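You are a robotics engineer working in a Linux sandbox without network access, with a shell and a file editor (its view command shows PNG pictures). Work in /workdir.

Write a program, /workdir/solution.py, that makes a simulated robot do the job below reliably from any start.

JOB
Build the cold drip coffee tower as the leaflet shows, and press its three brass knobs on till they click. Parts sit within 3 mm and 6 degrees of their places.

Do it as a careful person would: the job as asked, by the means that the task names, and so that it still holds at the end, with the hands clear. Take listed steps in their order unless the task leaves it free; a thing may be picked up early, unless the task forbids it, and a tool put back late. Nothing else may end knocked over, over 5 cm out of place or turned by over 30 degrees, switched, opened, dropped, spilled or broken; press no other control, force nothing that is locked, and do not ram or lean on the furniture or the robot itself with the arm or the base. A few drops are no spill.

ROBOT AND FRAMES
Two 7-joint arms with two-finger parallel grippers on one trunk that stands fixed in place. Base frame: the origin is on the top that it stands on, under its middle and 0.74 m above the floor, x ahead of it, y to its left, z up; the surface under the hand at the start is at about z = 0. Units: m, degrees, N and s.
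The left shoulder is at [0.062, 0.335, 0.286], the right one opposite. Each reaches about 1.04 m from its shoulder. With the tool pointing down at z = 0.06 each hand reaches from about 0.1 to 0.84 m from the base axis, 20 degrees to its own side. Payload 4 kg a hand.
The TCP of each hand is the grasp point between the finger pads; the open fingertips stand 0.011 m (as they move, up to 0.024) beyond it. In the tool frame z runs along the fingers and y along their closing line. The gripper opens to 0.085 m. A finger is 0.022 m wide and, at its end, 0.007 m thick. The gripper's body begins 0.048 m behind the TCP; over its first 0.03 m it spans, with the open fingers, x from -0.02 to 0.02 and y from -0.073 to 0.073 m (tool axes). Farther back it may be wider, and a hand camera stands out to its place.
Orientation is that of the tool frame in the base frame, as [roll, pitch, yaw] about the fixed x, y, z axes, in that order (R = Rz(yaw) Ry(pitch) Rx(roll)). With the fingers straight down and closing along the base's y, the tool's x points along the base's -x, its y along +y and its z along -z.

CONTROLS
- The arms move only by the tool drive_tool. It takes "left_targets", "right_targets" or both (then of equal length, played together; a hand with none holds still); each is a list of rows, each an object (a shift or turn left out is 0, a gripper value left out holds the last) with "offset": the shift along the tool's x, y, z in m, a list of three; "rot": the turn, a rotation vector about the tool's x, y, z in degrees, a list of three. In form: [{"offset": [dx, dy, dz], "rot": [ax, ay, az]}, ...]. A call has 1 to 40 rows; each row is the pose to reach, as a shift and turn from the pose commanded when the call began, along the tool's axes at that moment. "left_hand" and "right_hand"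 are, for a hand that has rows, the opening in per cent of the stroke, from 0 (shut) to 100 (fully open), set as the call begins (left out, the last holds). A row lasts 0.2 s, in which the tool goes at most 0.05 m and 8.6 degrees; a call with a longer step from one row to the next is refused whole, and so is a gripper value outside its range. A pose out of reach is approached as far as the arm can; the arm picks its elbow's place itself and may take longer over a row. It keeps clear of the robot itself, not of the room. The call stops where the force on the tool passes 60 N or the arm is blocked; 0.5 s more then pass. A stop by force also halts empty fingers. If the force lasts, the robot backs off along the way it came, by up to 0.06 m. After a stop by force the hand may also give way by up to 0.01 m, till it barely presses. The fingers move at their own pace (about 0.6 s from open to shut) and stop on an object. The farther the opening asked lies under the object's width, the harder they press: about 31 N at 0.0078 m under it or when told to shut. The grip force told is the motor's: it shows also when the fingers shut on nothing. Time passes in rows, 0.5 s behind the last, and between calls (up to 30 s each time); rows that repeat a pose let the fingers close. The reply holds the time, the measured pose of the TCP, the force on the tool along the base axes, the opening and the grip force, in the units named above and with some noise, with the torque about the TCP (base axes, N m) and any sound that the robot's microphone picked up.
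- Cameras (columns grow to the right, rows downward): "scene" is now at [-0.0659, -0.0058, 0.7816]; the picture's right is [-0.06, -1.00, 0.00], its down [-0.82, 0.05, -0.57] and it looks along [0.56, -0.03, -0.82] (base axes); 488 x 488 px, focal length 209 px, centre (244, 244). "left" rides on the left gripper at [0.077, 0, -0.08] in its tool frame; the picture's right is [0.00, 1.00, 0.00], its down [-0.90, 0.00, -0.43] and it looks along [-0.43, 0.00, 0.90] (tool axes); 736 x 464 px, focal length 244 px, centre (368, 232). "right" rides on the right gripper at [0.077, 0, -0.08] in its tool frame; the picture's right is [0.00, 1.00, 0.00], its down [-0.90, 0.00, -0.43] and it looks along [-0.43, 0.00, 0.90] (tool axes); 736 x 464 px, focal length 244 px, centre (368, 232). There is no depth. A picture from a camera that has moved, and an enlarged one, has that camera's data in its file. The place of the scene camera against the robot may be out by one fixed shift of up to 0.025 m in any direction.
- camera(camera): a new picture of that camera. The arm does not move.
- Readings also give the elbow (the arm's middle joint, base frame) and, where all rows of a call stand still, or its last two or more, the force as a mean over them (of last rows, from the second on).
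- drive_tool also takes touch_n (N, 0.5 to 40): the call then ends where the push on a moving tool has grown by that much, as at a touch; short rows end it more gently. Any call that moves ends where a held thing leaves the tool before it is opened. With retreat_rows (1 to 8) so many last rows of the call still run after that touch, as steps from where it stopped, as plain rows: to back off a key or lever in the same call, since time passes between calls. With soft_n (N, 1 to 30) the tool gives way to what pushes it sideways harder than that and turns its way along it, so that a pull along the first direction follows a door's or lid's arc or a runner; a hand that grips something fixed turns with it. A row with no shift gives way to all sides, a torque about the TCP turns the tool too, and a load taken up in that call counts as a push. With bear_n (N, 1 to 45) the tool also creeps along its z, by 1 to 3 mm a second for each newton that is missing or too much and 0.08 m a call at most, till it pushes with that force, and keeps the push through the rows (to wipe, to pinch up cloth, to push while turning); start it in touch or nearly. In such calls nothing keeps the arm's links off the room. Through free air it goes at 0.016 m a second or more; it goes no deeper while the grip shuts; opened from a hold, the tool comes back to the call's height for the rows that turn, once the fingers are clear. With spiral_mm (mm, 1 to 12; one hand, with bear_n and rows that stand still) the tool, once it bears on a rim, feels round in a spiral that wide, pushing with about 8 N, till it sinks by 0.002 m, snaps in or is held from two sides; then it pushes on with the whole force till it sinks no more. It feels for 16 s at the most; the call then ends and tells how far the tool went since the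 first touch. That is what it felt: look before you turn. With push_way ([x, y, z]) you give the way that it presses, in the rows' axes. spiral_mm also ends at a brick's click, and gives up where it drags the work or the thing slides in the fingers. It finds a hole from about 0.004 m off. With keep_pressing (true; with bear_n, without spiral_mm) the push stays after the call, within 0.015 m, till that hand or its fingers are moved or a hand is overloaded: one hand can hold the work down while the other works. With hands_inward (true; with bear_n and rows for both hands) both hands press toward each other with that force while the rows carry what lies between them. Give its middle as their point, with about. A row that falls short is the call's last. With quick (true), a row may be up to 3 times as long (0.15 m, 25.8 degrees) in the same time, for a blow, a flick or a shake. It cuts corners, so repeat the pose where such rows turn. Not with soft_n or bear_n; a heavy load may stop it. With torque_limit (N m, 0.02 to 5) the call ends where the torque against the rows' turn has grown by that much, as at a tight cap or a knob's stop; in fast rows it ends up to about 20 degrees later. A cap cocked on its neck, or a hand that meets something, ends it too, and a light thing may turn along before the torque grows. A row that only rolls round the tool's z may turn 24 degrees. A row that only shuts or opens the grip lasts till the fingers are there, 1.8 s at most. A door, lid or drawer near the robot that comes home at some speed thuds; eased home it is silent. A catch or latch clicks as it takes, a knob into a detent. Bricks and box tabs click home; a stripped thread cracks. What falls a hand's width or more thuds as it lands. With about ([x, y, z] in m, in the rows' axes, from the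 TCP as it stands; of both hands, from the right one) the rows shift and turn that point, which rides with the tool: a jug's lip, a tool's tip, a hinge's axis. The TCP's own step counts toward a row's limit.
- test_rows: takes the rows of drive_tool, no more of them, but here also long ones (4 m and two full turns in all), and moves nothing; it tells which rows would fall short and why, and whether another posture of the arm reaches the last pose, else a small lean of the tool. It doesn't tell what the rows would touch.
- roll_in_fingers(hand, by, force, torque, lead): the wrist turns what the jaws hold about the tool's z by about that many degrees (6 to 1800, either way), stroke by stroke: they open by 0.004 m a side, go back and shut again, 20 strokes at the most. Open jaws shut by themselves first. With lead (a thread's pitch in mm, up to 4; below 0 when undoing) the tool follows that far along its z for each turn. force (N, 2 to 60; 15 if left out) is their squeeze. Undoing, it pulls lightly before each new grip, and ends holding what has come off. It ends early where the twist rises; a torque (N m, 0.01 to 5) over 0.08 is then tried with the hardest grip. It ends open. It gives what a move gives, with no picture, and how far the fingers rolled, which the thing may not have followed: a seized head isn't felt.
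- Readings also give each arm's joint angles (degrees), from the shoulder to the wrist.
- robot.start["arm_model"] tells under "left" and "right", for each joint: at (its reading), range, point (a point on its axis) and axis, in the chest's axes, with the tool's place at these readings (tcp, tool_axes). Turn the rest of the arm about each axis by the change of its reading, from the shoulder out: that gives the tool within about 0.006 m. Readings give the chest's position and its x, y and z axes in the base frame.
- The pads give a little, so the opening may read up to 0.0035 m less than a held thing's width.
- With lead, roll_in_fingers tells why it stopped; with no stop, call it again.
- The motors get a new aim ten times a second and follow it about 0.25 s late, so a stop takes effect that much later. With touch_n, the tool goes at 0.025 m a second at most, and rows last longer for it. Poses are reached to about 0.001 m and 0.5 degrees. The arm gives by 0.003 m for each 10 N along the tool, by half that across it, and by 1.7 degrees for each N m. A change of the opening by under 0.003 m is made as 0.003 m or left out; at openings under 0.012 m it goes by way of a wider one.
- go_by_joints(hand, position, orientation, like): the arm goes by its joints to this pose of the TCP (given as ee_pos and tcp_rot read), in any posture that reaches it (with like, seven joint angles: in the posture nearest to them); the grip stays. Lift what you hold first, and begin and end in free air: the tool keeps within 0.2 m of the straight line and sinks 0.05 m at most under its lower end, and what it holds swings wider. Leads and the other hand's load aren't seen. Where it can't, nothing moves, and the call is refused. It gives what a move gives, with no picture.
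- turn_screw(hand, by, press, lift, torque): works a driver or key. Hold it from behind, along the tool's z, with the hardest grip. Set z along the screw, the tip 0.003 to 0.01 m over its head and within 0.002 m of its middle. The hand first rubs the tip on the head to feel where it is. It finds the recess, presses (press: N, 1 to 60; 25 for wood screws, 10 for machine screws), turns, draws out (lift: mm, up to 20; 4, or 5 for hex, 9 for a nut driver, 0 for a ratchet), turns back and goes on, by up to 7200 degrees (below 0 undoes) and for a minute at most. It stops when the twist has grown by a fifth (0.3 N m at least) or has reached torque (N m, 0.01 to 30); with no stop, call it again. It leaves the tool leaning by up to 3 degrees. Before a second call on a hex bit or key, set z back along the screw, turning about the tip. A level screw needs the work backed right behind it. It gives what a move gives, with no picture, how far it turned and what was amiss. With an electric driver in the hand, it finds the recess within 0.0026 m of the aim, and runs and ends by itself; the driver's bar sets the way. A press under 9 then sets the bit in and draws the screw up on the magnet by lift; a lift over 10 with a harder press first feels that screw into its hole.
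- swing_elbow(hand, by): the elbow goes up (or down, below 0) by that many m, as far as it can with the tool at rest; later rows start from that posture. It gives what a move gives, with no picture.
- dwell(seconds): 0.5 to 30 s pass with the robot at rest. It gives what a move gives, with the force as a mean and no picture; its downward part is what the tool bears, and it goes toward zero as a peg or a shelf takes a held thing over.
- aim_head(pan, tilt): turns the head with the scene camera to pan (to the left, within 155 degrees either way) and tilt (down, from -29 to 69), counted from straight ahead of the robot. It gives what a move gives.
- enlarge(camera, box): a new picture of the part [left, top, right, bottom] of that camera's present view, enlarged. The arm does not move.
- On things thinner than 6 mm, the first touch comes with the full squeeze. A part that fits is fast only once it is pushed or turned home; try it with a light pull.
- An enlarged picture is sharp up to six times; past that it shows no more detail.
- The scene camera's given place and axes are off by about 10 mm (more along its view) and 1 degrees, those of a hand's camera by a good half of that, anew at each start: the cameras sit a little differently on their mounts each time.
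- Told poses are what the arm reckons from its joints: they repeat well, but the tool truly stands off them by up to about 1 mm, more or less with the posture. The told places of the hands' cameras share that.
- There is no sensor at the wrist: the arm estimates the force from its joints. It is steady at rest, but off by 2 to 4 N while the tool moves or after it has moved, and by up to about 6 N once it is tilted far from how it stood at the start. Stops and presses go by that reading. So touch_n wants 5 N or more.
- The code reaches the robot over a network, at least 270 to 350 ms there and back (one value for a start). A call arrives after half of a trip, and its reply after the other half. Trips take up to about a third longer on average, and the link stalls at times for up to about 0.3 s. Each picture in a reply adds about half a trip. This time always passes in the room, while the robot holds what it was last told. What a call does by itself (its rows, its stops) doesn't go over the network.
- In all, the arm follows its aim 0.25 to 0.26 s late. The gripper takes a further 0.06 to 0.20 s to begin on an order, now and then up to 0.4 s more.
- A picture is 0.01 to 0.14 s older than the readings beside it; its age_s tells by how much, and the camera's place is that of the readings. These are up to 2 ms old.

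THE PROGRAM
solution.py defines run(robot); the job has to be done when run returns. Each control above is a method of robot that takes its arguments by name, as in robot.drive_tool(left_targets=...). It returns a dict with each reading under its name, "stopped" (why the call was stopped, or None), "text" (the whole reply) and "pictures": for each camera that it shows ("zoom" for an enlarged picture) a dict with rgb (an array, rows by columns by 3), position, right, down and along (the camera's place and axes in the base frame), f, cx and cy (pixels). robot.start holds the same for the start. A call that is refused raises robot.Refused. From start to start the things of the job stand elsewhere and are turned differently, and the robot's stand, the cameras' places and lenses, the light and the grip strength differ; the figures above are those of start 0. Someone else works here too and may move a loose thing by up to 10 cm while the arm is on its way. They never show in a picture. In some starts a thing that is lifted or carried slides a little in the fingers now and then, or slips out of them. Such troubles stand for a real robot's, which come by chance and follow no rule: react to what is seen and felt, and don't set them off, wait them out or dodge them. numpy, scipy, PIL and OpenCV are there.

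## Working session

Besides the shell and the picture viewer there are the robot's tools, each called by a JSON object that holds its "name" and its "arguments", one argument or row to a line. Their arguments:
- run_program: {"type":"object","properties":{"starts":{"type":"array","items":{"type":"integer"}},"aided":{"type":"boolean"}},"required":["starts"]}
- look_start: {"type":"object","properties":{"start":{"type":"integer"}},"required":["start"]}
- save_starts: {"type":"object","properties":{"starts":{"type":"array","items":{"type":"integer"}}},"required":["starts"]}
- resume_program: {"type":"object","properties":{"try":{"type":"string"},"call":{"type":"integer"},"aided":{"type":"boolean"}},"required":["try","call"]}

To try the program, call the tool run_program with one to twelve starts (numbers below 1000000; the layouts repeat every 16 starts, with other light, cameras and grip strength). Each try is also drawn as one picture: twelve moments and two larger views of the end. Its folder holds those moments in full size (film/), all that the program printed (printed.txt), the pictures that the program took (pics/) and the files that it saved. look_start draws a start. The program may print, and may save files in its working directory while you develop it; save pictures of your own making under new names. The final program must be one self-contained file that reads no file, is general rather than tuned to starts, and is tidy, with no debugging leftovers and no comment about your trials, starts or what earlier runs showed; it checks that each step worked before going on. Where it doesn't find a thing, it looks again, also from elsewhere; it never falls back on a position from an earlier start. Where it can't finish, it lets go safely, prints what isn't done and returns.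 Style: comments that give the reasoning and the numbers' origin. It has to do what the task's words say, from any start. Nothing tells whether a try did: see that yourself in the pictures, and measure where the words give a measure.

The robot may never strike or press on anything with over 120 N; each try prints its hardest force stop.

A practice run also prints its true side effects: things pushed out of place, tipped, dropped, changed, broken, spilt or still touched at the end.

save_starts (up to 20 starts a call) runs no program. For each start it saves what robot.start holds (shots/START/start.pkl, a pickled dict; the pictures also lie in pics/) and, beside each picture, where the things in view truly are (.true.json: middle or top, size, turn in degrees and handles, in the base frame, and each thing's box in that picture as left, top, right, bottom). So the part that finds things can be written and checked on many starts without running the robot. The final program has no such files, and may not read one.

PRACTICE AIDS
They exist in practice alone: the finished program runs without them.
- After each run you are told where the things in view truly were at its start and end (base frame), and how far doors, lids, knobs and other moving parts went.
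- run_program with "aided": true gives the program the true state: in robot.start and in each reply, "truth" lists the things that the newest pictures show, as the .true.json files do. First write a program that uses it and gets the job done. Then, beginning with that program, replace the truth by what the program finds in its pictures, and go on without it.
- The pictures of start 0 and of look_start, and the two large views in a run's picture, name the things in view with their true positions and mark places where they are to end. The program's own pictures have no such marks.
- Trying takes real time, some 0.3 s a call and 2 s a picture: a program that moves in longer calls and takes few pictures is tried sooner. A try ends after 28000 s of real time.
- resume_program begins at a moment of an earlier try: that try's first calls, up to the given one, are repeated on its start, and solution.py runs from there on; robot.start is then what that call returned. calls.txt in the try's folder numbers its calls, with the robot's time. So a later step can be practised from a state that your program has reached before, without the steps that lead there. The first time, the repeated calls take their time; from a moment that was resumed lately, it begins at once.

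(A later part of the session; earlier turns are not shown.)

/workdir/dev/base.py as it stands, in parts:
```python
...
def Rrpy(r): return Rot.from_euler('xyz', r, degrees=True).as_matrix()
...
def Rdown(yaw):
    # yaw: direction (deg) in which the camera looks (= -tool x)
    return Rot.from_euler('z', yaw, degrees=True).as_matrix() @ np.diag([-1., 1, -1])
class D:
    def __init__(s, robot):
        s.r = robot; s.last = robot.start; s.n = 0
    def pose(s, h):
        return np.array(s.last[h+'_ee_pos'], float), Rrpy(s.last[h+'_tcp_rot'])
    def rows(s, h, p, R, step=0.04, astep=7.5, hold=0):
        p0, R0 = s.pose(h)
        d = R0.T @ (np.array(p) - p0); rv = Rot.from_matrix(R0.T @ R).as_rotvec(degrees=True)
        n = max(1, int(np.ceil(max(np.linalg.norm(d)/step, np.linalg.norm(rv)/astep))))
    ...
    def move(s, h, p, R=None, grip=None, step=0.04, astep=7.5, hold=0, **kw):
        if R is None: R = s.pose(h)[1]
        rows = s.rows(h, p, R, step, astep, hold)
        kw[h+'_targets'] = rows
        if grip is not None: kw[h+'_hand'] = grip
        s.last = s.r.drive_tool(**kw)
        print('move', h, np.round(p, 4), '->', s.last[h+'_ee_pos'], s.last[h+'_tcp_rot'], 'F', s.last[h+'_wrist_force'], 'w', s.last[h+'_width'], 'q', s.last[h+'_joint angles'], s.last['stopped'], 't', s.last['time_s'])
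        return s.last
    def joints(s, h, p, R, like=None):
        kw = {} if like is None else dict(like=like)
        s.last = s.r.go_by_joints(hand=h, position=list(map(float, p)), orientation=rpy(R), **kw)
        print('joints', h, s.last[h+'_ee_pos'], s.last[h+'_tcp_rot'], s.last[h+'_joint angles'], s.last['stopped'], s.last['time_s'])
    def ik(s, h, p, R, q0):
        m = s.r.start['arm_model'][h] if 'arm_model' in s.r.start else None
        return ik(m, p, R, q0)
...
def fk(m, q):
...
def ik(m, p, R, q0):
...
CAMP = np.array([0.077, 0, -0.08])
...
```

```bash
cd /workdir; cat > dev/mont.py <<'E'
import sys
from PIL import Image
out=sys.argv[1]; cols=int(sys.argv[2]); fs=sys.argv[3:]
ims=[Image.open(f).convert('RGB') for f in fs]
w=max(i.size[0] for i in ims); h=max(i.size[1] for i in ims)
rows=(len(ims)+cols-1)//cols
W=Image.new('RGB',(w*cols,h*rows))
for k,i in enumerate(ims): W.paste(i,((k%cols)*w,(k//cols)*h))
W.save(out)
E
r=runs/006_start0; python3 dev/mont.py pics/m1.png 2 $r/base_a_z.png $r/base_b_z.png $r/shelf_a_z.png $r/shelf_b_z.png;  python3 dev/mont.py pics/m2.png 2 $r/bowl_a_z.png $r/bowl_b_z.png $r/needle_z.png $r/lid_z.png; python3 dev/mont.py pics/m3.png 2 $r/base_a.png $r/base_b.png $r/needle.png $r/shelf_b.png; ls -la --time-style=full-iso $r/pics | awk '{print $7,$9}' | grep png
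```

```text
00:00:00.000000000 000_left.png
00:00:00.000000000 000_right.png
00:00:00.000000000 000_scene.png
00:00:00.000000000 009_right.png
00:00:00.000000000 011_zoom.png
00:00:00.000000000 016_right.png
00:00:00.000000000 017_zoom.png
00:00:00.000000000 022_right.png
00:00:00.000000000 023_zoom.png
00:00:00.000000000 028_right.png
00:00:00.000000000 029_zoom.png
00:00:00.000000000 031_right.png
00:00:00.000000000 032_zoom.png
00:00:00.000000000 037_right.png
00:00:00.000000000 038_zoom.png
00:00:00.000000000 043_right.png
00:00:00.000000000 044_zoom.png
00:00:00.000000000 049_right.png
00:00:00.000000000 050_zoom.png
```

View /workdir/pics/m1.png

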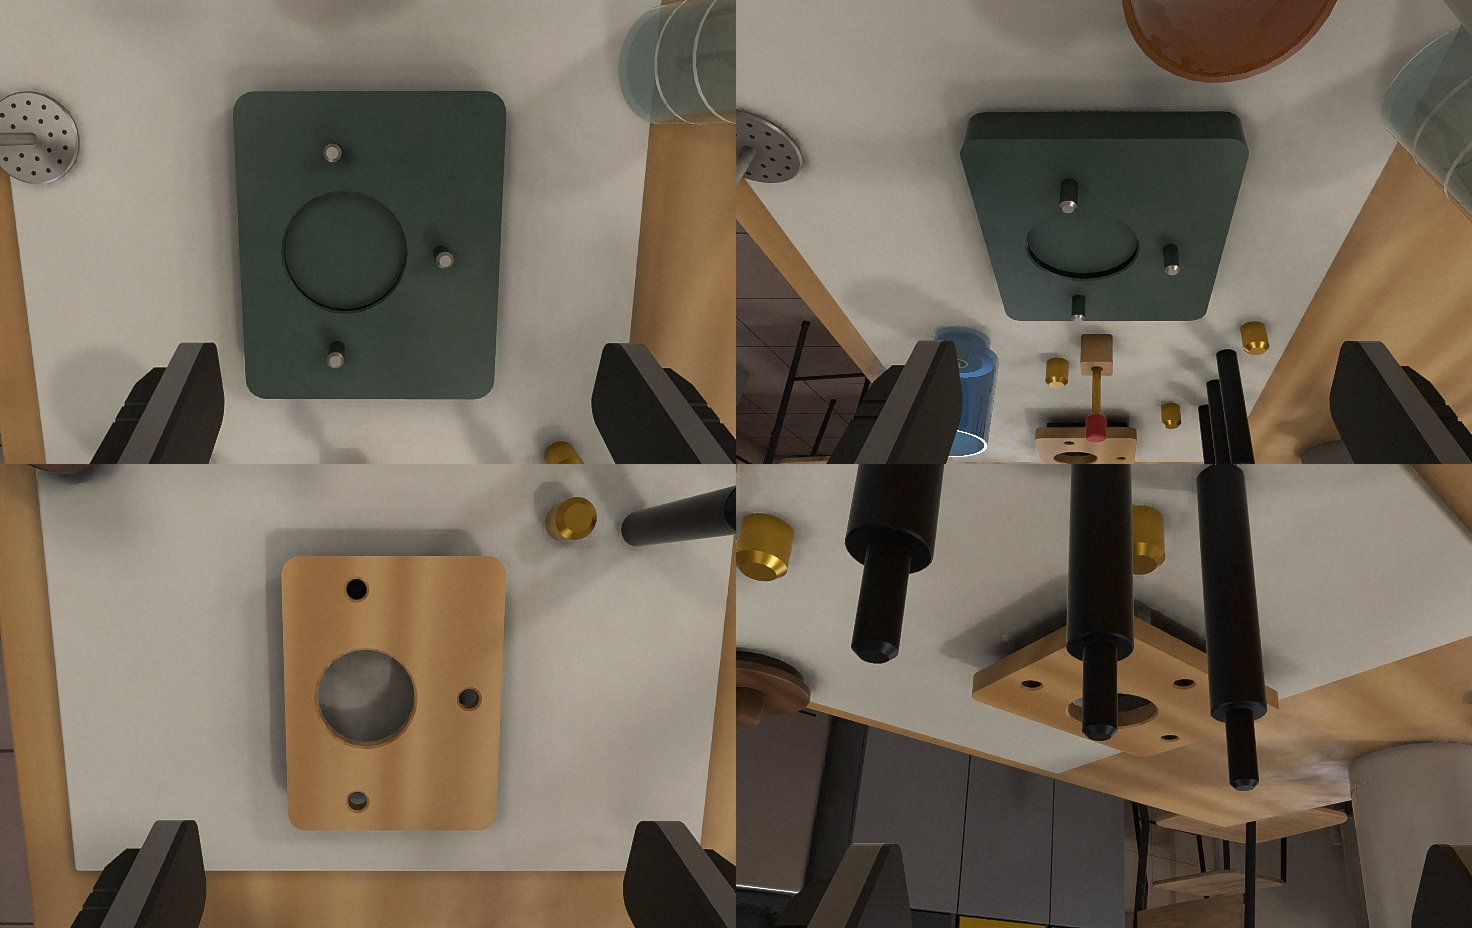

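View /workdir/pics/m2.png

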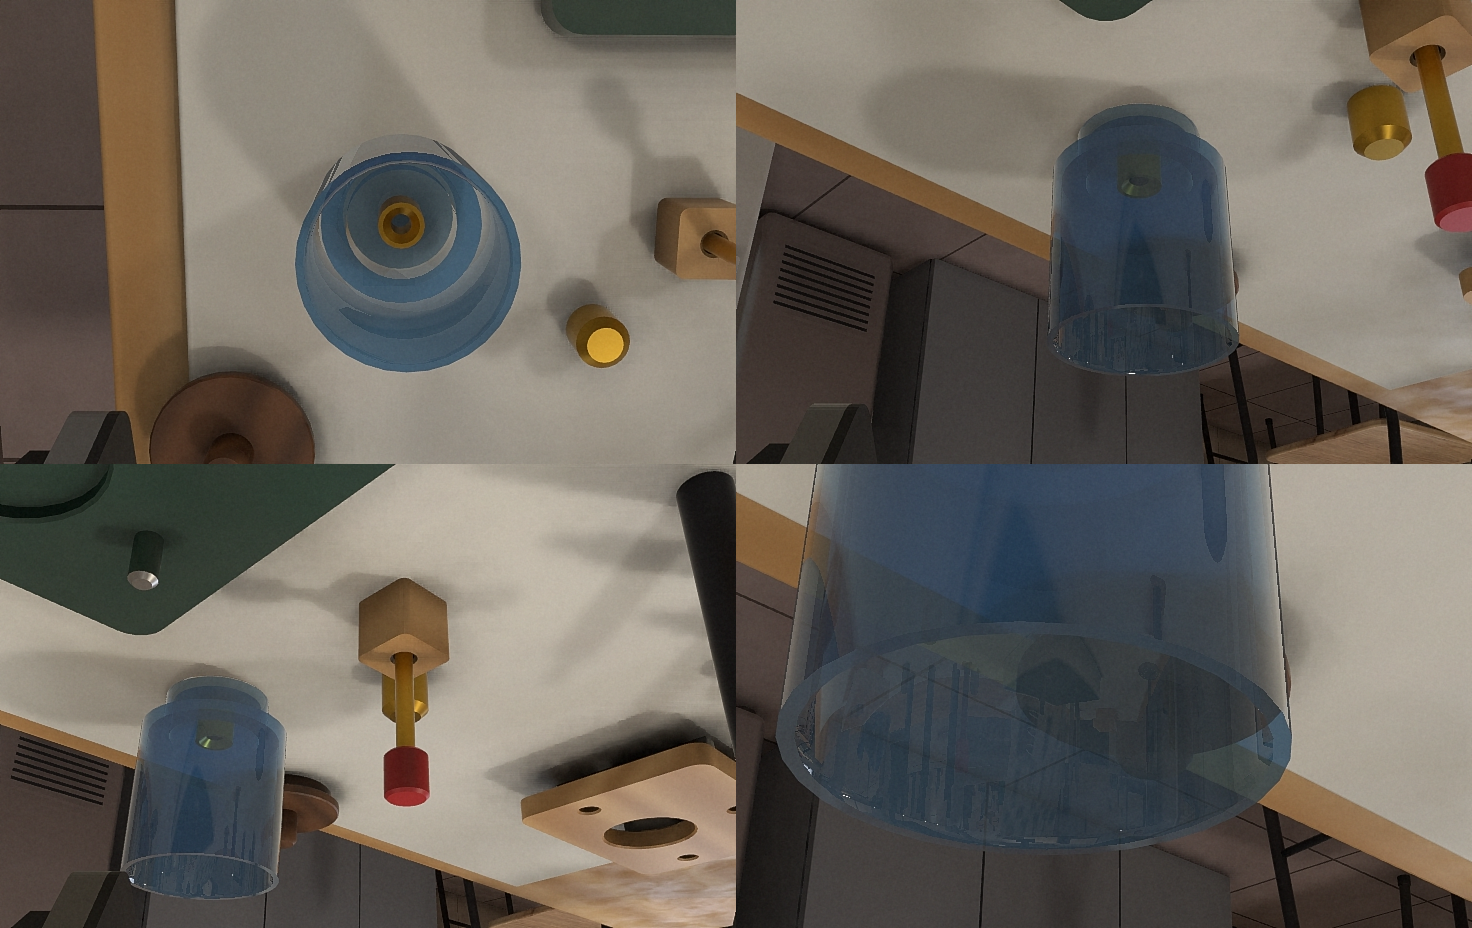

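View /workdir/pics/m3.png

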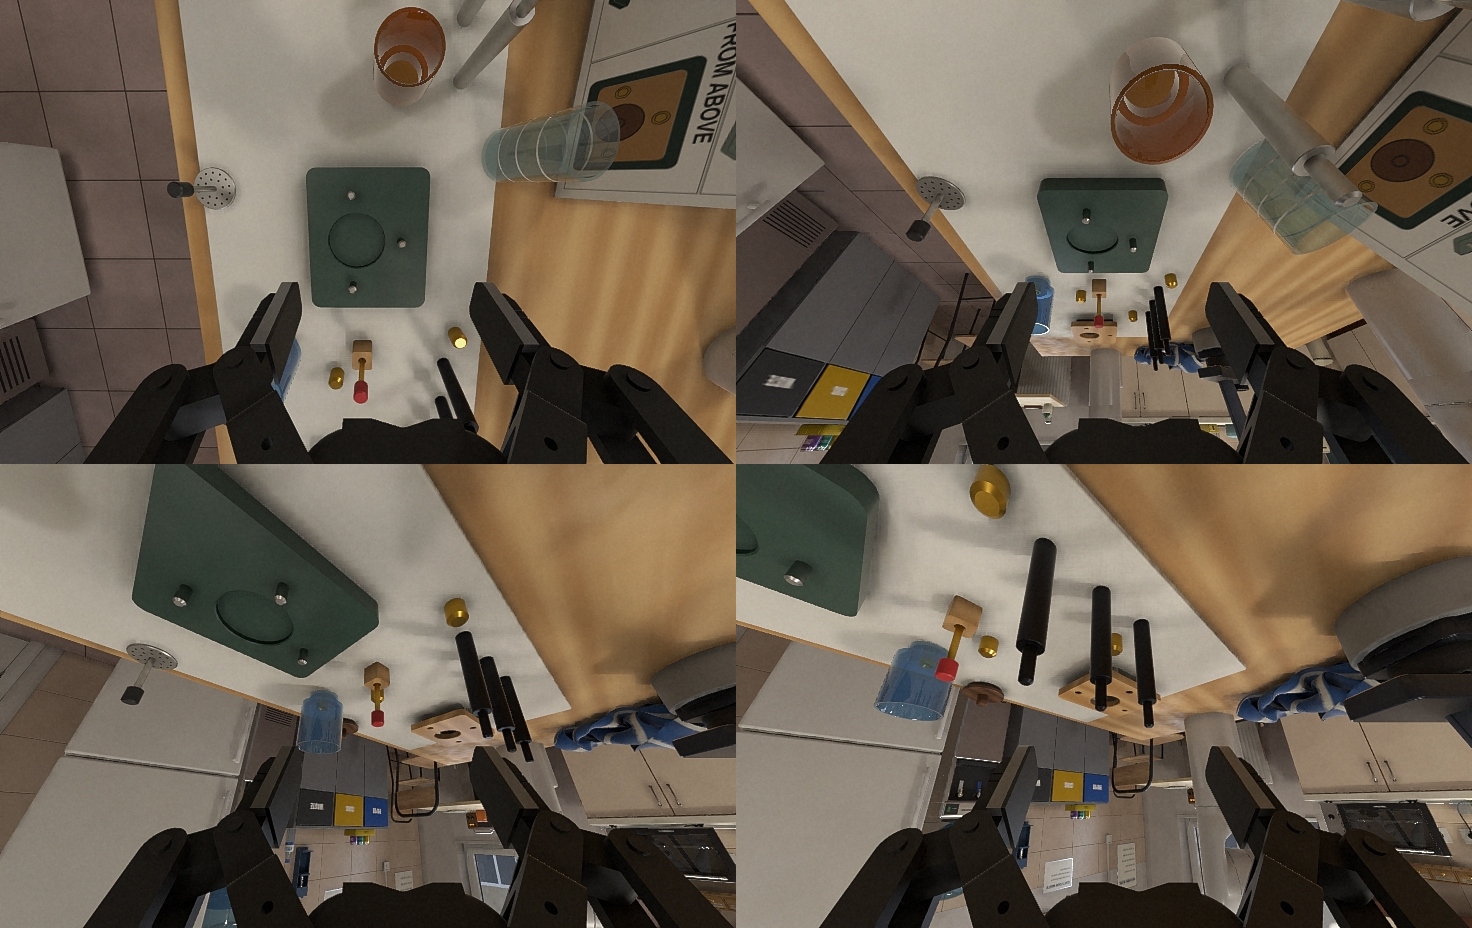

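```bash
cd /workdir; python3 - <<'E'
exec(open('/workdir/dev/base.py').read())
A=[];B=[]
for s in range(16):
    d=pickle.load(open(f'shots/{s}/start.pkl','rb'))
    for h in ['left','right']:
        R=Rrpy(d[h+'_tcp_rot']); p=d['pictures'][h]
        A.append(R.T@(p['position']-d[h+'_ee_pos'])); B.append(R.T@np.array([p['right'],p['down'],p['along']]).T)
print(np.mean(A,0),np.std(A,0)); print(np.mean(B,0),np.std(B,0))
for s in range(16):
    d=pickle.load(open(f'shots/{s}/start.pkl','rb'))
    m=d['arm_model']['right']
    p,R,ax,pt=fk(m,[0,0,0,0,0,0,0])
    print(s,d['right_joint angles'],d['left_joint angles'])
    if s<2: print(p.round(4),R.round(3),ax.round(3),pt.round(4))
E
python3 - <<'E'
import re
s=open('/workdir/dev/base.py').read()
s=s.replace("print('move'","log('move'").replace("print('joints'","log('joints'")
s=s.replace("class D:","def log(*a):\n    with open('log.txt','a') as f: print(*a,file=f)\nclass D:")
s+='''
MR = np.array([[0,-0.9029,-0.4299],[1,0,0],[0,-0.4299,0.9029]])
def shot(d, name, P=None, z=1, box=None, h='right'):
    if box is None:
        p, R = d.pose(h)
        v = (R@MR).T @ (np.array(P) - p - R@CAMP)
        u = 368+244.2*v[0]/v[2]; w = 232+244.2*v[1]/v[2]
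        a, b = 368/z, 232/z
        u = min(max(u, a), 736-a); w = min(max(w, b), 464-b)
        box = [int(u-a), int(w-b), int(u-a)+int(2*a+.5), int(w-b)+int(2*b+.5)]
    r = d.r.enlarge(camera=h, box=box)
    pic = r['pictures']['zoom']
    pickle.dump(dict(pic=pic, p=d.pose(h)[0], R=d.pose(h)[1], q=d.last[h+'_joint angles'], w=d.last[h+'_width'], truth=r.get('truth')), open(name+'.pkl', 'wb'))
    log('shot', name, pic['position'], pic['age_s'])
    return r
'''
open('/workdir/dev/base.py','w').write(s)
E
cat > dev/e2.py <<'E'
def run(robot):
    t0=time.time()
    d = D(robot)
    T = robot.start['truth']
    if isinstance(T, dict): T = T['things']
    u = np.array([-1,1,0])/2**.5; v = np.array([-1,-1,0])/2**.5
    nd = [t for t in T if t['name']=='valve needle'][0]['centre']
    B = np.array(nd) - 0.15*u; B[2] = 0.026
    pl = d.pose('left')[0]
    d.move('left', [0.30, 0.56, 0.36])
    pr = d.pose('right')[0]
    d.move('right', [pr[0], pr[1], 0.38])
    R = Rdown(90)
    q, e = d.ik('right', [0.45,-0.25,0.38], R, [10,30,0,80,0,70,-90])
    d.joints('right', [0.45,-0.25,0.38], R, like=q.tolist())
    log('real', time.time()-t0)
    for i,k in enumerate((-0.22,0,0.22)):
        p = B + k*u; p[2]=0.34
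        d.move('right', p, Rdown(225), hold=1)
        shot(d, f'survey{i}', box=[145,0,591,281])
    log('real', time.time()-t0)
    for i,(yaw,z) in enumerate(((135,0.16),(225,0.16),(315,0.16),(75,0.16),(180,0.08))):
        p = B.copy(); p[2]=z
        if yaw==75: d.move('right', p, Rdown(200))
        if z<0.1: d.move('right', [p[0],p[1],0.16], Rdown(yaw))
        d.move('right', p, Rdown(yaw), hold=1)
        shot(d, f'cal{i}', B, 2.3 if z>0.1 else 1.5)
    shot(d, 'fingers', box=[220,250,516,437])
    log('real', time.time()-t0)
    d.move('right', [p[0],p[1],0.19])
    sh = np.array([0.06,-0.33,0])
    for i,t in enumerate(sorted(T, key=lambda t: np.array(t['centre'])@u)):
        if 'leaflet' in t['name']: continue
        c = np.array(t['centre']); top = t['foot_top_z'][1]
        p = np.array([c[0],c[1],max(top+0.05,0.16)])
        r = np.linalg.norm((p-sh)[:2])
        if r>0.68: p[:2] = sh[:2] + (p-sh)[:2]*0.68/r
        d.move('right', p, Rdown(205), hold=1)
        shot(d, f'part{i:02d}', c, 3 if 'shelf' not in t['name'] else 2.3)
    log('real', time.time()-t0)
    for k in range(3):
        d.move('right', [0.45,-0.1,0.25], Rdown(205))
    for k in range(3):
        d.move('right', [0.451,-0.1,0.25], Rdown(205), hold=2)
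    d.last = robot.dwell(seconds=1); log(d.pose('right')[0])
    log('real', time.time()-t0)
E
cat dev/base.py dev/e2.py > solution.py
```

```text
[ 7.70494577e-02 -6.97094652e-05 -8.02899210e-02] [0.0003883  0.00032604 0.00030804]
[[ 1.28832058e-04 -9.02754334e-01 -4.30175481e-01]
 [ 1.00000154e+00  1.21589661e-04  9.08014038e-06]
 [ 5.54459745e-05 -4.30175429e-01  9.02757126e-01]] [[8.59497290e-04 3.82139684e-04 8.16418899e-04]
 [3.68277011e-06 8.81705071e-04 1.15049292e-03]
 [1.15799115e-03 8.16322077e-04 3.81709173e-04]]
0 [-131.0, -41.5, -68.2, 101.2, -38.2, 95.5, -115.2] [22.9, 38.6, -20.0, 54.3, 12.2, 88.7, 141.0]
[ 0.0599 -0.3286  1.3306] [[-1. -0.  0.]
 [ 0. -1.  0.]
 [ 0.  0.  1.]] [[ 0.  0.  1.]
 [ 0.  1.  0.]
 [ 0.  0. -1.]
 [ 0.  1.  0.]
 [ 0.  0. -1.]
 [ 0.  1.  0.]
 [-0. -0. -1.]] [[ 0.06   -0.33    0.1575]
 [ 0.06   -0.3354  0.2858]
 [ 0.06   -0.3417  0.4962]
 [ 0.0599 -0.3354  0.7066]
 [ 0.06   -0.329   0.9151]
 [ 0.0599 -0.3288  1.0211]
 [ 0.06   -0.3286  1.1886]]
1 [-53.7, 40.2, -91.9, 99.5, 40.6, 83.8, 136.0] [3.4, 22.9, -38.5, 82.2, 14.2, 79.7, 137.9]
[ 0.0597 -0.3285  1.3303] [[-1.  0. -0.]
 [-0. -1. -0.]
 [-0. -0.  1.]] [[ 0.  0.  1.]
 [-0.  1.  0.]
 [ 0.  0. -1.]
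 [-0.  1.  0.]
 [ 0.  0. -1.]
 [-0.  1.  0.]
 [ 0.  0. -1.]] [[ 0.06   -0.33    0.1575]
 [ 0.06   -0.3354  0.2858]
 [ 0.06   -0.3417  0.4962]
 [ 0.06   -0.3354  0.7065]
 [ 0.06   -0.3291  0.9149]
 [ 0.0599 -0.3288  1.0208]
 [ 0.0598 -0.3286  1.1883]]
2 [34.7, 23.1, 74.8, 87.9, -22.2, 86.0, -139.5] [15.0, 30.9, -41.8, 62.4, 20.0, 93.3, 128.8]
3 [116.5, -31.0, 71.0, 100.9, 29.1, 90.1, 131.8] [28.8, 12.9, -13.4, 87.1, 3.1, 80.4, 137.6]
4 [19.7, 28.0, 61.1, 75.5, -24.3, 90.1, -141.7] [22.9, 35.9, -15.7, 50.8, 9.1, 94.3, 144.9]
5 [34.3, 31.9, 65.3, 80.3, -28.8, 85.7, -150.4] [26.3, 13.1, -17.0, 83.2, 3.9, 84.3, 136.6]
6 [111.9, -31.2, 67.1, 101.1, 28.5, 91.9, 132.8] [14.7, 24.7, -26.6, 81.9, 11.1, 76.0, 138.1]
7 [-46.8, 40.5, -89.7, 94.3, 40.5, 86.5, 134.1] [18.5, 26.1, -22.8, 83.1, 10.4, 72.9, 138.1]
8 [9.2, 30.1, 49.4, 78.2, -22.7, 81.7, -140.4] [25.1, 39.4, -17.5, 53.4, 11.0, 88.6, 141.0]
9 [30.5, 18.4, 60.3, 97.7, -16.6, 73.6, -146.7] [17.1, 22.3, -22.1, 77.2, 8.3, 82.0, 141.2]
10 [112.0, -33.3, 78.9, 94.9, 32.7, 91.9, 146.0] [15.3, 31.1, -41.8, 62.1, 20.2, 93.4, 128.6]
11 [25.9, 33.6, 63.9, 78.1, -29.8, 86.2, -144.2] [29.1, 27.6, -15.1, 61.4, 6.9, 91.6, 137.6]
12 [-54.4, 41.0, -93.7, 99.1, 41.0, 85.5, 135.6] [18.7, 35.2, -22.4, 52.6, 12.7, 94.2, 143.7]
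13 [38.4, 29.1, 74.6, 85.7, -28.0, 86.3, -143.9] [38.6, 28.1, 0.0, 59.5, 0.0, 92.3, 141.4]
14 [8.4, 14.4, 37.3, 101.4, -9.4, 67.4, -148.4] [14.9, 30.8, -41.8, 62.5, 20.0, 93.2, 128.9]
15 [41.5, 24.7, 68.2, 88.1, -23.0, 82.8, -152.2] [30.0, 28.8, -15.8, 59.7, 7.5, 92.4, 136.4]
```

{"name": "run_program", "arguments": {
  "starts": [0,6,14,2],
  "aided": true
}}

```text
start 0: the program ran to its end; ended at 110 s after 62 calls; force stops 0; side effects: none; picture: runs/007_start0/film.png
truly, at the start (base frame, m): long post middle [0.626, -0.364, 0.071], turned 135.0 degrees; short post middle [0.322, -0.06, 0.061], turned 135.0 degrees; long post middle [0.587, -0.325, 0.071], turned 135.0 degrees; short post middle [0.283, -0.021, 0.061], turned 135.0 degrees; long post middle [0.548, -0.286, 0.071], turned 135.0 degrees; short post middle [0.244, 0.018, 0.061], turned 135.0 degrees; tower shelf middle [0.755, -0.334, 0.027], turned 135.0 degrees; tower shelf middle [0.271, 0.151, 0.027], turned 135.0 degrees; coffee beaker middle [0.454, -0.278, 0.047], turned -99.0 degrees; amber grounds cup middle [0.59, -0.242, 0.039], turned 109.0 degrees; spreader sieve middle [0.656, -0.028, 0.037], turned 55.0 degrees; blue water bowl middle [0.481, 0.064, 0.046], turned 135.0 degrees; valve needle middle [0.407, -0.003, 0.045], turned 135.0 degrees; bowl lid middle [0.463, 0.163, 0.022], turned 111.0 degrees; brass knob middle [0.404, 0.044, 0.018], turned -45.0 degrees; brass knob middle [0.342, -0.098, 0.018], turned 107.0 degrees
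truly, at the end (base frame, m): long post middle [0.626, -0.364, 0.071], turned 135.0 degrees; short post middle [0.322, -0.06, 0.061], turned 135.0 degrees; long post middle [0.587, -0.325, 0.071], turned 135.0 degrees; short post middle [0.283, -0.021, 0.061], turned 135.0 degrees; long post middle [0.548, -0.286, 0.071], turned 135.0 degrees; short post middle [0.244, 0.018, 0.061], turned 135.0 degrees; tower shelf middle [0.755, -0.334, 0.027], turned 135.0 degrees; tower shelf middle [0.271, 0.151, 0.027], turned 135.0 degrees; coffee beaker middle [0.454, -0.278, 0.047], turned -99.0 degrees; amber grounds cup middle [0.59, -0.242, 0.039], turned 109.0 degrees; spreader sieve middle [0.656, -0.028, 0.037], turned 55.0 degrees; blue water bowl middle [0.481, 0.064, 0.046], turned 135.0 degrees; valve needle middle [0.407, -0.003, 0.045], turned 135.0 degrees; bowl lid middle [0.463, 0.163, 0.022], turned 111.0 degrees; brass knob middle [0.404, 0.044, 0.018], turned -45.0 degrees; brass knob middle [0.342, -0.098, 0.018], turned 107.0 degrees

start 6: the program ran to its end; ended at 108 s after 62 calls; force stops 0; side effects: none; picture: runs/007_start6/film.png
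truly, at the start (base frame, m): long post middle [0.59, -0.329, 0.071], turned 135.0 degrees; short post middle [0.286, -0.025, 0.061], turned 135.0 degrees; long post middle [0.552, -0.29, 0.071], turned 135.0 degrees; short post middle [0.247, 0.014, 0.061], turned 135.0 degrees; long post middle [0.513, -0.251, 0.071], turned 135.0 degrees; short post middle [0.209, 0.053, 0.061], turned 135.0 degrees; tower shelf middle [0.72, -0.298, 0.027], turned 135.0 degrees; tower shelf middle [0.235, 0.186, 0.027], turned 135.0 degrees; coffee beaker middle [0.492, -0.326, 0.046], turned -49.0 degrees; amber grounds cup middle [0.428, -0.224, 0.039], turned 0.0 degrees; spreader sieve middle [0.643, 0.023, 0.035], turned -119.0 degrees; blue water bowl middle [0.428, 0.074, 0.046], turned -94.0 degrees; valve needle middle [0.371, 0.032, 0.045], turned 135.0 degrees; bowl lid middle [0.533, 0.109, 0.022], turned 174.0 degrees; brass knob middle [0.35, 0.002, 0.018], turned 149.0 degrees; brass knob middle [0.399, 0.144, 0.018], turned -152.0 degrees
truly, at the end (base frame, m): long post middle [0.59, -0.329, 0.071], turned 135.0 degrees; short post middle [0.286, -0.025, 0.061], turned 135.0 degrees; long post middle [0.552, -0.29, 0.071], turned 135.0 degrees; short post middle [0.247, 0.014, 0.061], turned 135.0 degrees; long post middle [0.513, -0.251, 0.071], turned 135.0 degrees; short post middle [0.209, 0.053, 0.061], turned 135.0 degrees; tower shelf middle [0.72, -0.298, 0.027], turned 135.0 degrees; tower shelf middle [0.235, 0.186, 0.027], turned 135.0 degrees; coffee beaker middle [0.492, -0.326, 0.046], turned -49.0 degrees; amber grounds cup middle [0.428, -0.224, 0.039], turned 0.0 degrees; spreader sieve middle [0.643, 0.023, 0.035], turned -119.0 degrees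; blue water bowl middle [0.428, 0.074, 0.046], turned -94.0 degrees; valve needle middle [0.371, 0.032, 0.045], turned 135.0 degrees; bowl lid middle [0.533, 0.109, 0.022], turned 174.0 degrees; brass knob middle [0.35, 0.002, 0.018], turned 149.0 degrees; brass knob middle [0.399, 0.144, 0.018], turned -152.0 degrees

start 14: the program ran to its end; ended at 101 s after 62 calls; force stops 0; side effects: none; picture: runs/007_start14/film.png
truly, at the start (base frame, m): long post middle [0.591, -0.399, 0.071], turned 135.0 degrees; short post middle [0.286, -0.095, 0.061], turned 135.0 degrees; long post middle [0.552, -0.361, 0.071], turned 135.0 degrees; short post middle [0.247, -0.057, 0.061], turned 135.0 degrees; long post middle [0.513, -0.322, 0.071], turned 135.0 degrees; short post middle [0.209, -0.018, 0.061], turned 135.0 degrees; tower shelf middle [0.72, -0.369, 0.027], turned 135.0 degrees; tower shelf middle [0.235, 0.115, 0.027], turned 135.0 degrees; coffee beaker middle [0.653, -0.112, 0.05], turned 9.0 degrees; amber grounds cup middle [0.645, -0.219, 0.039], turned 39.0 degrees; spreader sieve middle [0.545, -0.442, 0.033], turned 57.0 degrees; blue water bowl middle [0.434, 0.013, 0.046], turned 144.0 degrees; valve needle middle [0.371, -0.039, 0.045], turned 135.0 degrees; bowl lid middle [0.385, 0.153, 0.022], turned -65.0 degrees; brass knob middle [0.266, -0.023, 0.018], turned -8.0 degrees; brass knob middle [0.29, 0.031, 0.018], turned -91.0 degrees
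truly, at the end (base frame, m): long post middle [0.591, -0.399, 0.071], turned 135.0 degrees; short post middle [0.286, -0.095, 0.061], turned 135.0 degrees; long post middle [0.552, -0.361, 0.071], turned 135.0 degrees; short post middle [0.247, -0.057, 0.061], turned 135.0 degrees; long post middle [0.513, -0.322, 0.071], turned 135.0 degrees; short post middle [0.209, -0.018, 0.061], turned 135.0 degrees; tower shelf middle [0.72, -0.369, 0.027], turned 135.0 degrees; tower shelf middle [0.235, 0.115, 0.027], turned 135.0 degrees; coffee beaker middle [0.653, -0.112, 0.05], turned 9.0 degrees; amber grounds cup middle [0.645, -0.219, 0.039], turned 39.0 degrees; spreader sieve middle [0.545, -0.442, 0.033], turned 57.0 degrees; blue water bowl middle [0.434, 0.013, 0.046], turned 144.0 degrees; valve needle middle [0.371, -0.039, 0.045], turned 135.0 degrees; bowl lid middle [0.385, 0.153, 0.022], turned -65.0 degrees; brass knob middle [0.266, -0.023, 0.018], turned -8.0 degrees; brass knob middle [0.29, 0.031, 0.018], turned -91.0 degrees

start 2: the program ran to its end; ended at 105 s after 62 calls; force stops 0; side effects: none; picture: runs/007_start2/film.png
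truly, at the start (base frame, m): long post middle [0.591, -0.399, 0.071], turned 135.0 degrees; short post middle [0.286, -0.095, 0.061], turned 135.0 degrees; long post middle [0.552, -0.361, 0.071], turned 135.0 degrees; short post middle [0.247, -0.057, 0.061], turned 135.0 degrees; long post middle [0.513, -0.322, 0.071], turned 135.0 degrees; short post middle [0.209, -0.018, 0.061], turned 135.0 degrees; tower shelf middle [0.72, -0.369, 0.027], turned 135.0 degrees; tower shelf middle [0.235, 0.115, 0.027], turned 135.0 degrees; coffee beaker middle [0.636, -0.092, 0.05], turned 51.0 degrees; amber grounds cup middle [0.746, -0.203, 0.039], turned -29.0 degrees; spreader sieve middle [0.589, -0.225, 0.037], turned -32.0 degrees; blue water bowl middle [0.489, -0.008, 0.046], turned 140.0 degrees; valve needle middle [0.371, -0.039, 0.045], turned 135.0 degrees; bowl lid middle [0.127, 0.076, 0.022], turned -134.0 degrees; brass knob middle [0.347, -0.078, 0.018], turned -32.0 degrees; brass knob middle [0.376, 0.041, 0.018], turned 107.0 degrees
truly, at the end (base frame, m): long post middle [0.591, -0.399, 0.071], turned 135.0 degrees; short post middle [0.286, -0.095, 0.061], turned 135.0 degrees; long post middle [0.552, -0.361, 0.071], turned 135.0 degrees; short post middle [0.247, -0.057, 0.061], turned 135.0 degrees; long post middle [0.513, -0.322, 0.071], turned 135.0 degrees; short post middle [0.209, -0.018, 0.061], turned 135.0 degrees; tower shelf middle [0.72, -0.369, 0.027], turned 135.0 degrees; tower shelf middle [0.235, 0.115, 0.027], turned 135.0 degrees; coffee beaker middle [0.636, -0.092, 0.05], turned 51.0 degrees; spreader sieve middle [0.589, -0.225, 0.037], turned -32.0 degrees; blue water bowl middle [0.489, -0.008, 0.046], turned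 140.0 degrees; valve needle middle [0.371, -0.039, 0.045], turned 135.0 degrees; bowl lid middle [0.127, 0.076, 0.022], turned -134.0 degrees; brass knob middle [0.347, -0.078, 0.018], turned -32.0 degrees; brass knob middle [0.376, 0.041, 0.018], turned 107.0 degrees; brass knob middle [0.305, -0.002, 0.018], turned -106.0 degrees
```

```bash
cd /workdir; ls runs; grep real runs/*/log.txt; tail -9 runs/007*/log.txt
```

```text
002_start1
003_start0
004_start0
005_start0
006_start0
007_start0
007_start14
007_start2
007_start6
runs/007_start0/log.txt:real 21.625540733337402
runs/007_start0/log.txt:real 44.511200189590454
runs/007_start0/log.txt:real 98.01975965499878
runs/007_start0/log.txt:real 198.71387362480164
runs/007_start0/log.txt:real 214.95999813079834
runs/007_start14/log.txt:real 17.353322505950928
runs/007_start14/log.txt:real 39.61640644073486
runs/007_start14/log.txt:real 93.55178189277649
runs/007_start14/log.txt:real 183.275244474411
runs/007_start14/log.txt:real 199.43653678894043
runs/007_start2/log.txt:real 19.015531301498413
runs/007_start2/log.txt:real 41.251516342163086
runs/007_start2/log.txt:real 93.75941777229309
runs/007_start2/log.txt:real 186.2488923072815
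runs/007_start2/log.txt:real 204.03528952598572
runs/007_start6/log.txt:real 30.61378788948059
runs/007_start6/log.txt:real 52.26643419265747
runs/007_start6/log.txt:real 103.14246273040771
runs/007_start6/log.txt:real 192.38999676704407
runs/007_start6/log.txt:real 210.61748933792114tail: option used in invalid context -- 9
```

```bash
cd /workdir; tail -n 9 runs/007_start0/log.txt | cut -c1-200; grep -A1 -E "^move" runs/007_start2/log.txt | cut -c1-190 | sed -n 5,30p; cat > dev/pk.py <<'E'
import sys,pickle
from PIL import Image
out=sys.argv[1]; cols=int(sys.argv[2]); sc=float(sys.argv[3]); fs=sys.argv[4:]
ims=[Image.fromarray(pickle.load(open(f,'rb'))['pic']['rgb']) if f.endswith('pkl') else Image.open(f).convert('RGB') for f in fs]
ims=[i.resize((int(i.size[0]*sc),int(i.size[1]*sc)),Image.LANCZOS) for i in ims]
w=max(i.size[0] for i in ims); h=max(i.size[1] for i in ims)
rows=(len(ims)+cols-1)//cols
W=Image.new('RGB',(w*cols,h*rows))
for k,i in enumerate(ims): W.paste(i,((k%cols)*w,(k//cols)*h))
W.save(out)
E
python3 dev/pk.py pics/m1.png 3 0.85 runs/007_start6/survey?.pkl runs/007_start14/survey?.pkl runs/007_start2/survey?.pkl; python3 dev/pk.py pics/m2.png 3 0.85 runs/007_start6/cal?.pkl runs/007_start6/fingers.pkl;  python3 dev/pk.py pics/m3.png 4 0.66 runs/007_start6/part*.pkl
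```

```text
real 198.71387362480164
move right [ 0.45 -0.1   0.25] -> [0.4496, -0.1004, 0.2505] [-179.8, -0.1, 24.9] F [0.1, -1.6, 0.1] w 0.0853 q [15.6, 23.9, -21.4, 88.7, 8.9, 68.9, -13.6] None t 101.1
move right [ 0.45 -0.1   0.25] -> [0.4492, -0.0998, 0.249] [179.7, 0.2, 25.0] F [0.7, -2.3, -0.6] w 0.0853 q [16.2, 24.2, -21.2, 88.5, 9.4, 69.2, -14.1] None t 102.2
move right [ 0.45 -0.1   0.25] -> [0.4504, -0.1002, 0.2499] [-179.8, -0.1, 24.9] F [0.8, -2.6, -0.5] w 0.0853 q [15.7, 24.1, -21.3, 88.6, 9.0, 69.0, -13.6] None t 103.3
move right [ 0.451 -0.1    0.25 ] -> [0.4508, -0.1, 0.2501] [-179.9, -0.1, 25.0] F [1.3, -1.3, -0.7] w 0.0853 q [15.7, 24.1, -21.3, 88.5, 9.0, 69.0, -13.6] None t 104.8
move right [ 0.451 -0.1    0.25 ] -> [0.4508, -0.0999, 0.2502] [179.7, 0.2, 25.0] F [-0.1, -1.4, -1.1] w 0.0853 q [16.2, 24.3, -21.2, 88.2, 9.4, 69.5, -14.0] None t 106.3
move right [ 0.451 -0.1    0.25 ] -> [0.4516, -0.1001, 0.2506] [-179.9, -0.1, 25.0] F [0.8, -2.0, 0.0] w 0.0853 q [15.7, 24.2, -21.3, 88.3, 9.0, 69.1, -13.5] None t 107.8
[ 0.4516 -0.1001  0.2505]
real 214.95999813079834
move right [ 0.6326 -0.3006  0.34  ] -> [0.6328, -0.3011, 0.339] [-179.8, 0.1, 44.8] F [-2.5, -1.4, 0.7] w 0.0853 q [-4.1, 39.8, -18.2, 44.8, 11.5, 97.0, 36.1] None t 15.9
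shot survey0 [ 0.6875 -0.2465  0.4194] 0.042
move right [ 0.4771 -0.1451  0.34  ] -> [0.4755, -0.1452, 0.3401] [179.9, -0.1, 45.1] F [1.4, -0.9, 1.5] w 0.0853 q [9.3, 21.3, -22.2, 75.6, 8.1, 84.5, 14.2] None t 18.7
shot survey1 [ 0.5301 -0.0911  0.4208] 0.034
move right [0.3215 0.0105 0.34  ] -> [0.322, 0.0101, 0.3399] [179.9, 0.0, 45.1] F [-1.0, -1.5, 1.4] w 0.0853 q [32.7, 18.5, -27.9, 80.4, 8.7, 83.2, -15.4] None t 21.6
shot survey2 [0.3763 0.065  0.4202] 0.02
--
move right [ 0.4771 -0.1451  0.16  ] -> [0.4774, -0.1453, 0.159] [179.9, 0.3, -45.3] F [-0.4, -1.2, 1.9] w 0.0853 q [20.9, 29.1, -4.0, 97.1, 2.1, 54.1, -70.9] None t 25.8
shot cal0 [ 0.5318 -0.1997  0.2393] 0.03
move right [ 0.4771 -0.1451  0.16  ] -> [0.4768, -0.1447, 0.1603] [179.7, -0.4, 45.0] F [-0.9, 1.7, 0.5] w 0.0853 q [5.5, 31.6, -27.6, 97.1, 17.4, 55.2, 5.5] None t 30.2
shot cal1 [ 0.5307 -0.0905  0.2412] 0.037
move right [ 0.4771 -0.1451  0.16  ] -> [0.4767, -0.1452, 0.1603] [-179.8, 0.1, 135.4] F [-2.2, 0.7, 2.3] w 0.0853 q [-7.8, 39.1, -51.3, 96.0, 34.0, 61.9, 81.3] None t 34.5
shot cal2 [ 0.4223 -0.0907  0.2407] 0.024
move right [ 0.4771 -0.1451  0.16  ] -> [0.4771, -0.1449, 0.16] [-179.8, 0.2, 19.7] F [-1.8, -0.6, 1.5] w 0.0853 q [10.2, 30.6, -19.9, 96.6, 11.9, 55.1, -14.7] None t 39.3
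move right [ 0.4771 -0.1451  0.16  ] -> [0.4773, -0.1453, 0.1599] [-179.8, 0.2, -104.8] F [0.6, 0.0, -1.4] w 0.0853 q [32.0, 28.6, 12.2, 98.1, -7.3, 53.8, -121.8] None t 43.8
shot cal3 [ 0.4575 -0.22    0.24  ] 0.046
move right [ 0.4771 -0.1451  0.16  ] -> [0.477, -0.1447, 0.1597] [179.8, 0.1, -0.1] F [1.0, -0.1, -0.1] w 0.0853 q [13.5, 30.0, -15.5, 96.8, 9.6, 54.7, -32.7] None t 48.1
move right [ 0.4771 -0.1451  0.08  ] -> [0.4764, -0.1452, 0.08] [-179.9, 0.0, 0.0] F [0.8, 0.4, 1.6] w 0.0853 q [14.9, 37.1, -13.2, 102.2, 11.8, 42.0, -34.3] None t 49.5
shot cal4 [ 0.5535 -0.1457  0.1608] 0.027
--
move right [ 0.4771 -0.1451  0.19  ] -> [0.4779, -0.1443, 0.1911] [-179.8, -0.1, -0.1] F [-0.4, -1.7, -0.5] w 0.0853 q [13.3, 27.5, -15.4, 94.3, 8.1, 59.1, -31.2] None t 52.4
move right [ 0.72  -0.369  0.16 ] -> [0.7202, -0.3696, 0.1588] [180.0, 0.1, 25.1] F [-0.5, -1.6, 1.8] w 0.0853 q [-9.0, 57.9, -17.8, 41.7, 15.2, 82.1, 22.2] None t 55.2
shot part00 [ 0.7898 -0.3366  0.2394] 0.032
move right [ 0.591 -0.399  0.183] -> [0.5907, -0.3984, 0.1839] [180.0, 0.0, 25.0] F [-0.1, 0.2, 0.3] w 0.0853 q [-18.5, 38.1, -19.7, 77.8, 13.1, 66.3, 22.5] None t 57.7
shot part01 [ 0.6608 -0.3656  0.2639] 0.036
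move right [ 0.7286 -0.2062  0.16  ] -> [0.729, -0.2058, 0.1594] [180.0, 0.1, 25.1] F [0.0, -0.5, 0.3] w 0.0853 q [6.2, 61.8, -17.3, 32.8, 15.3, 86.7, 9.5] None t 60.7
```

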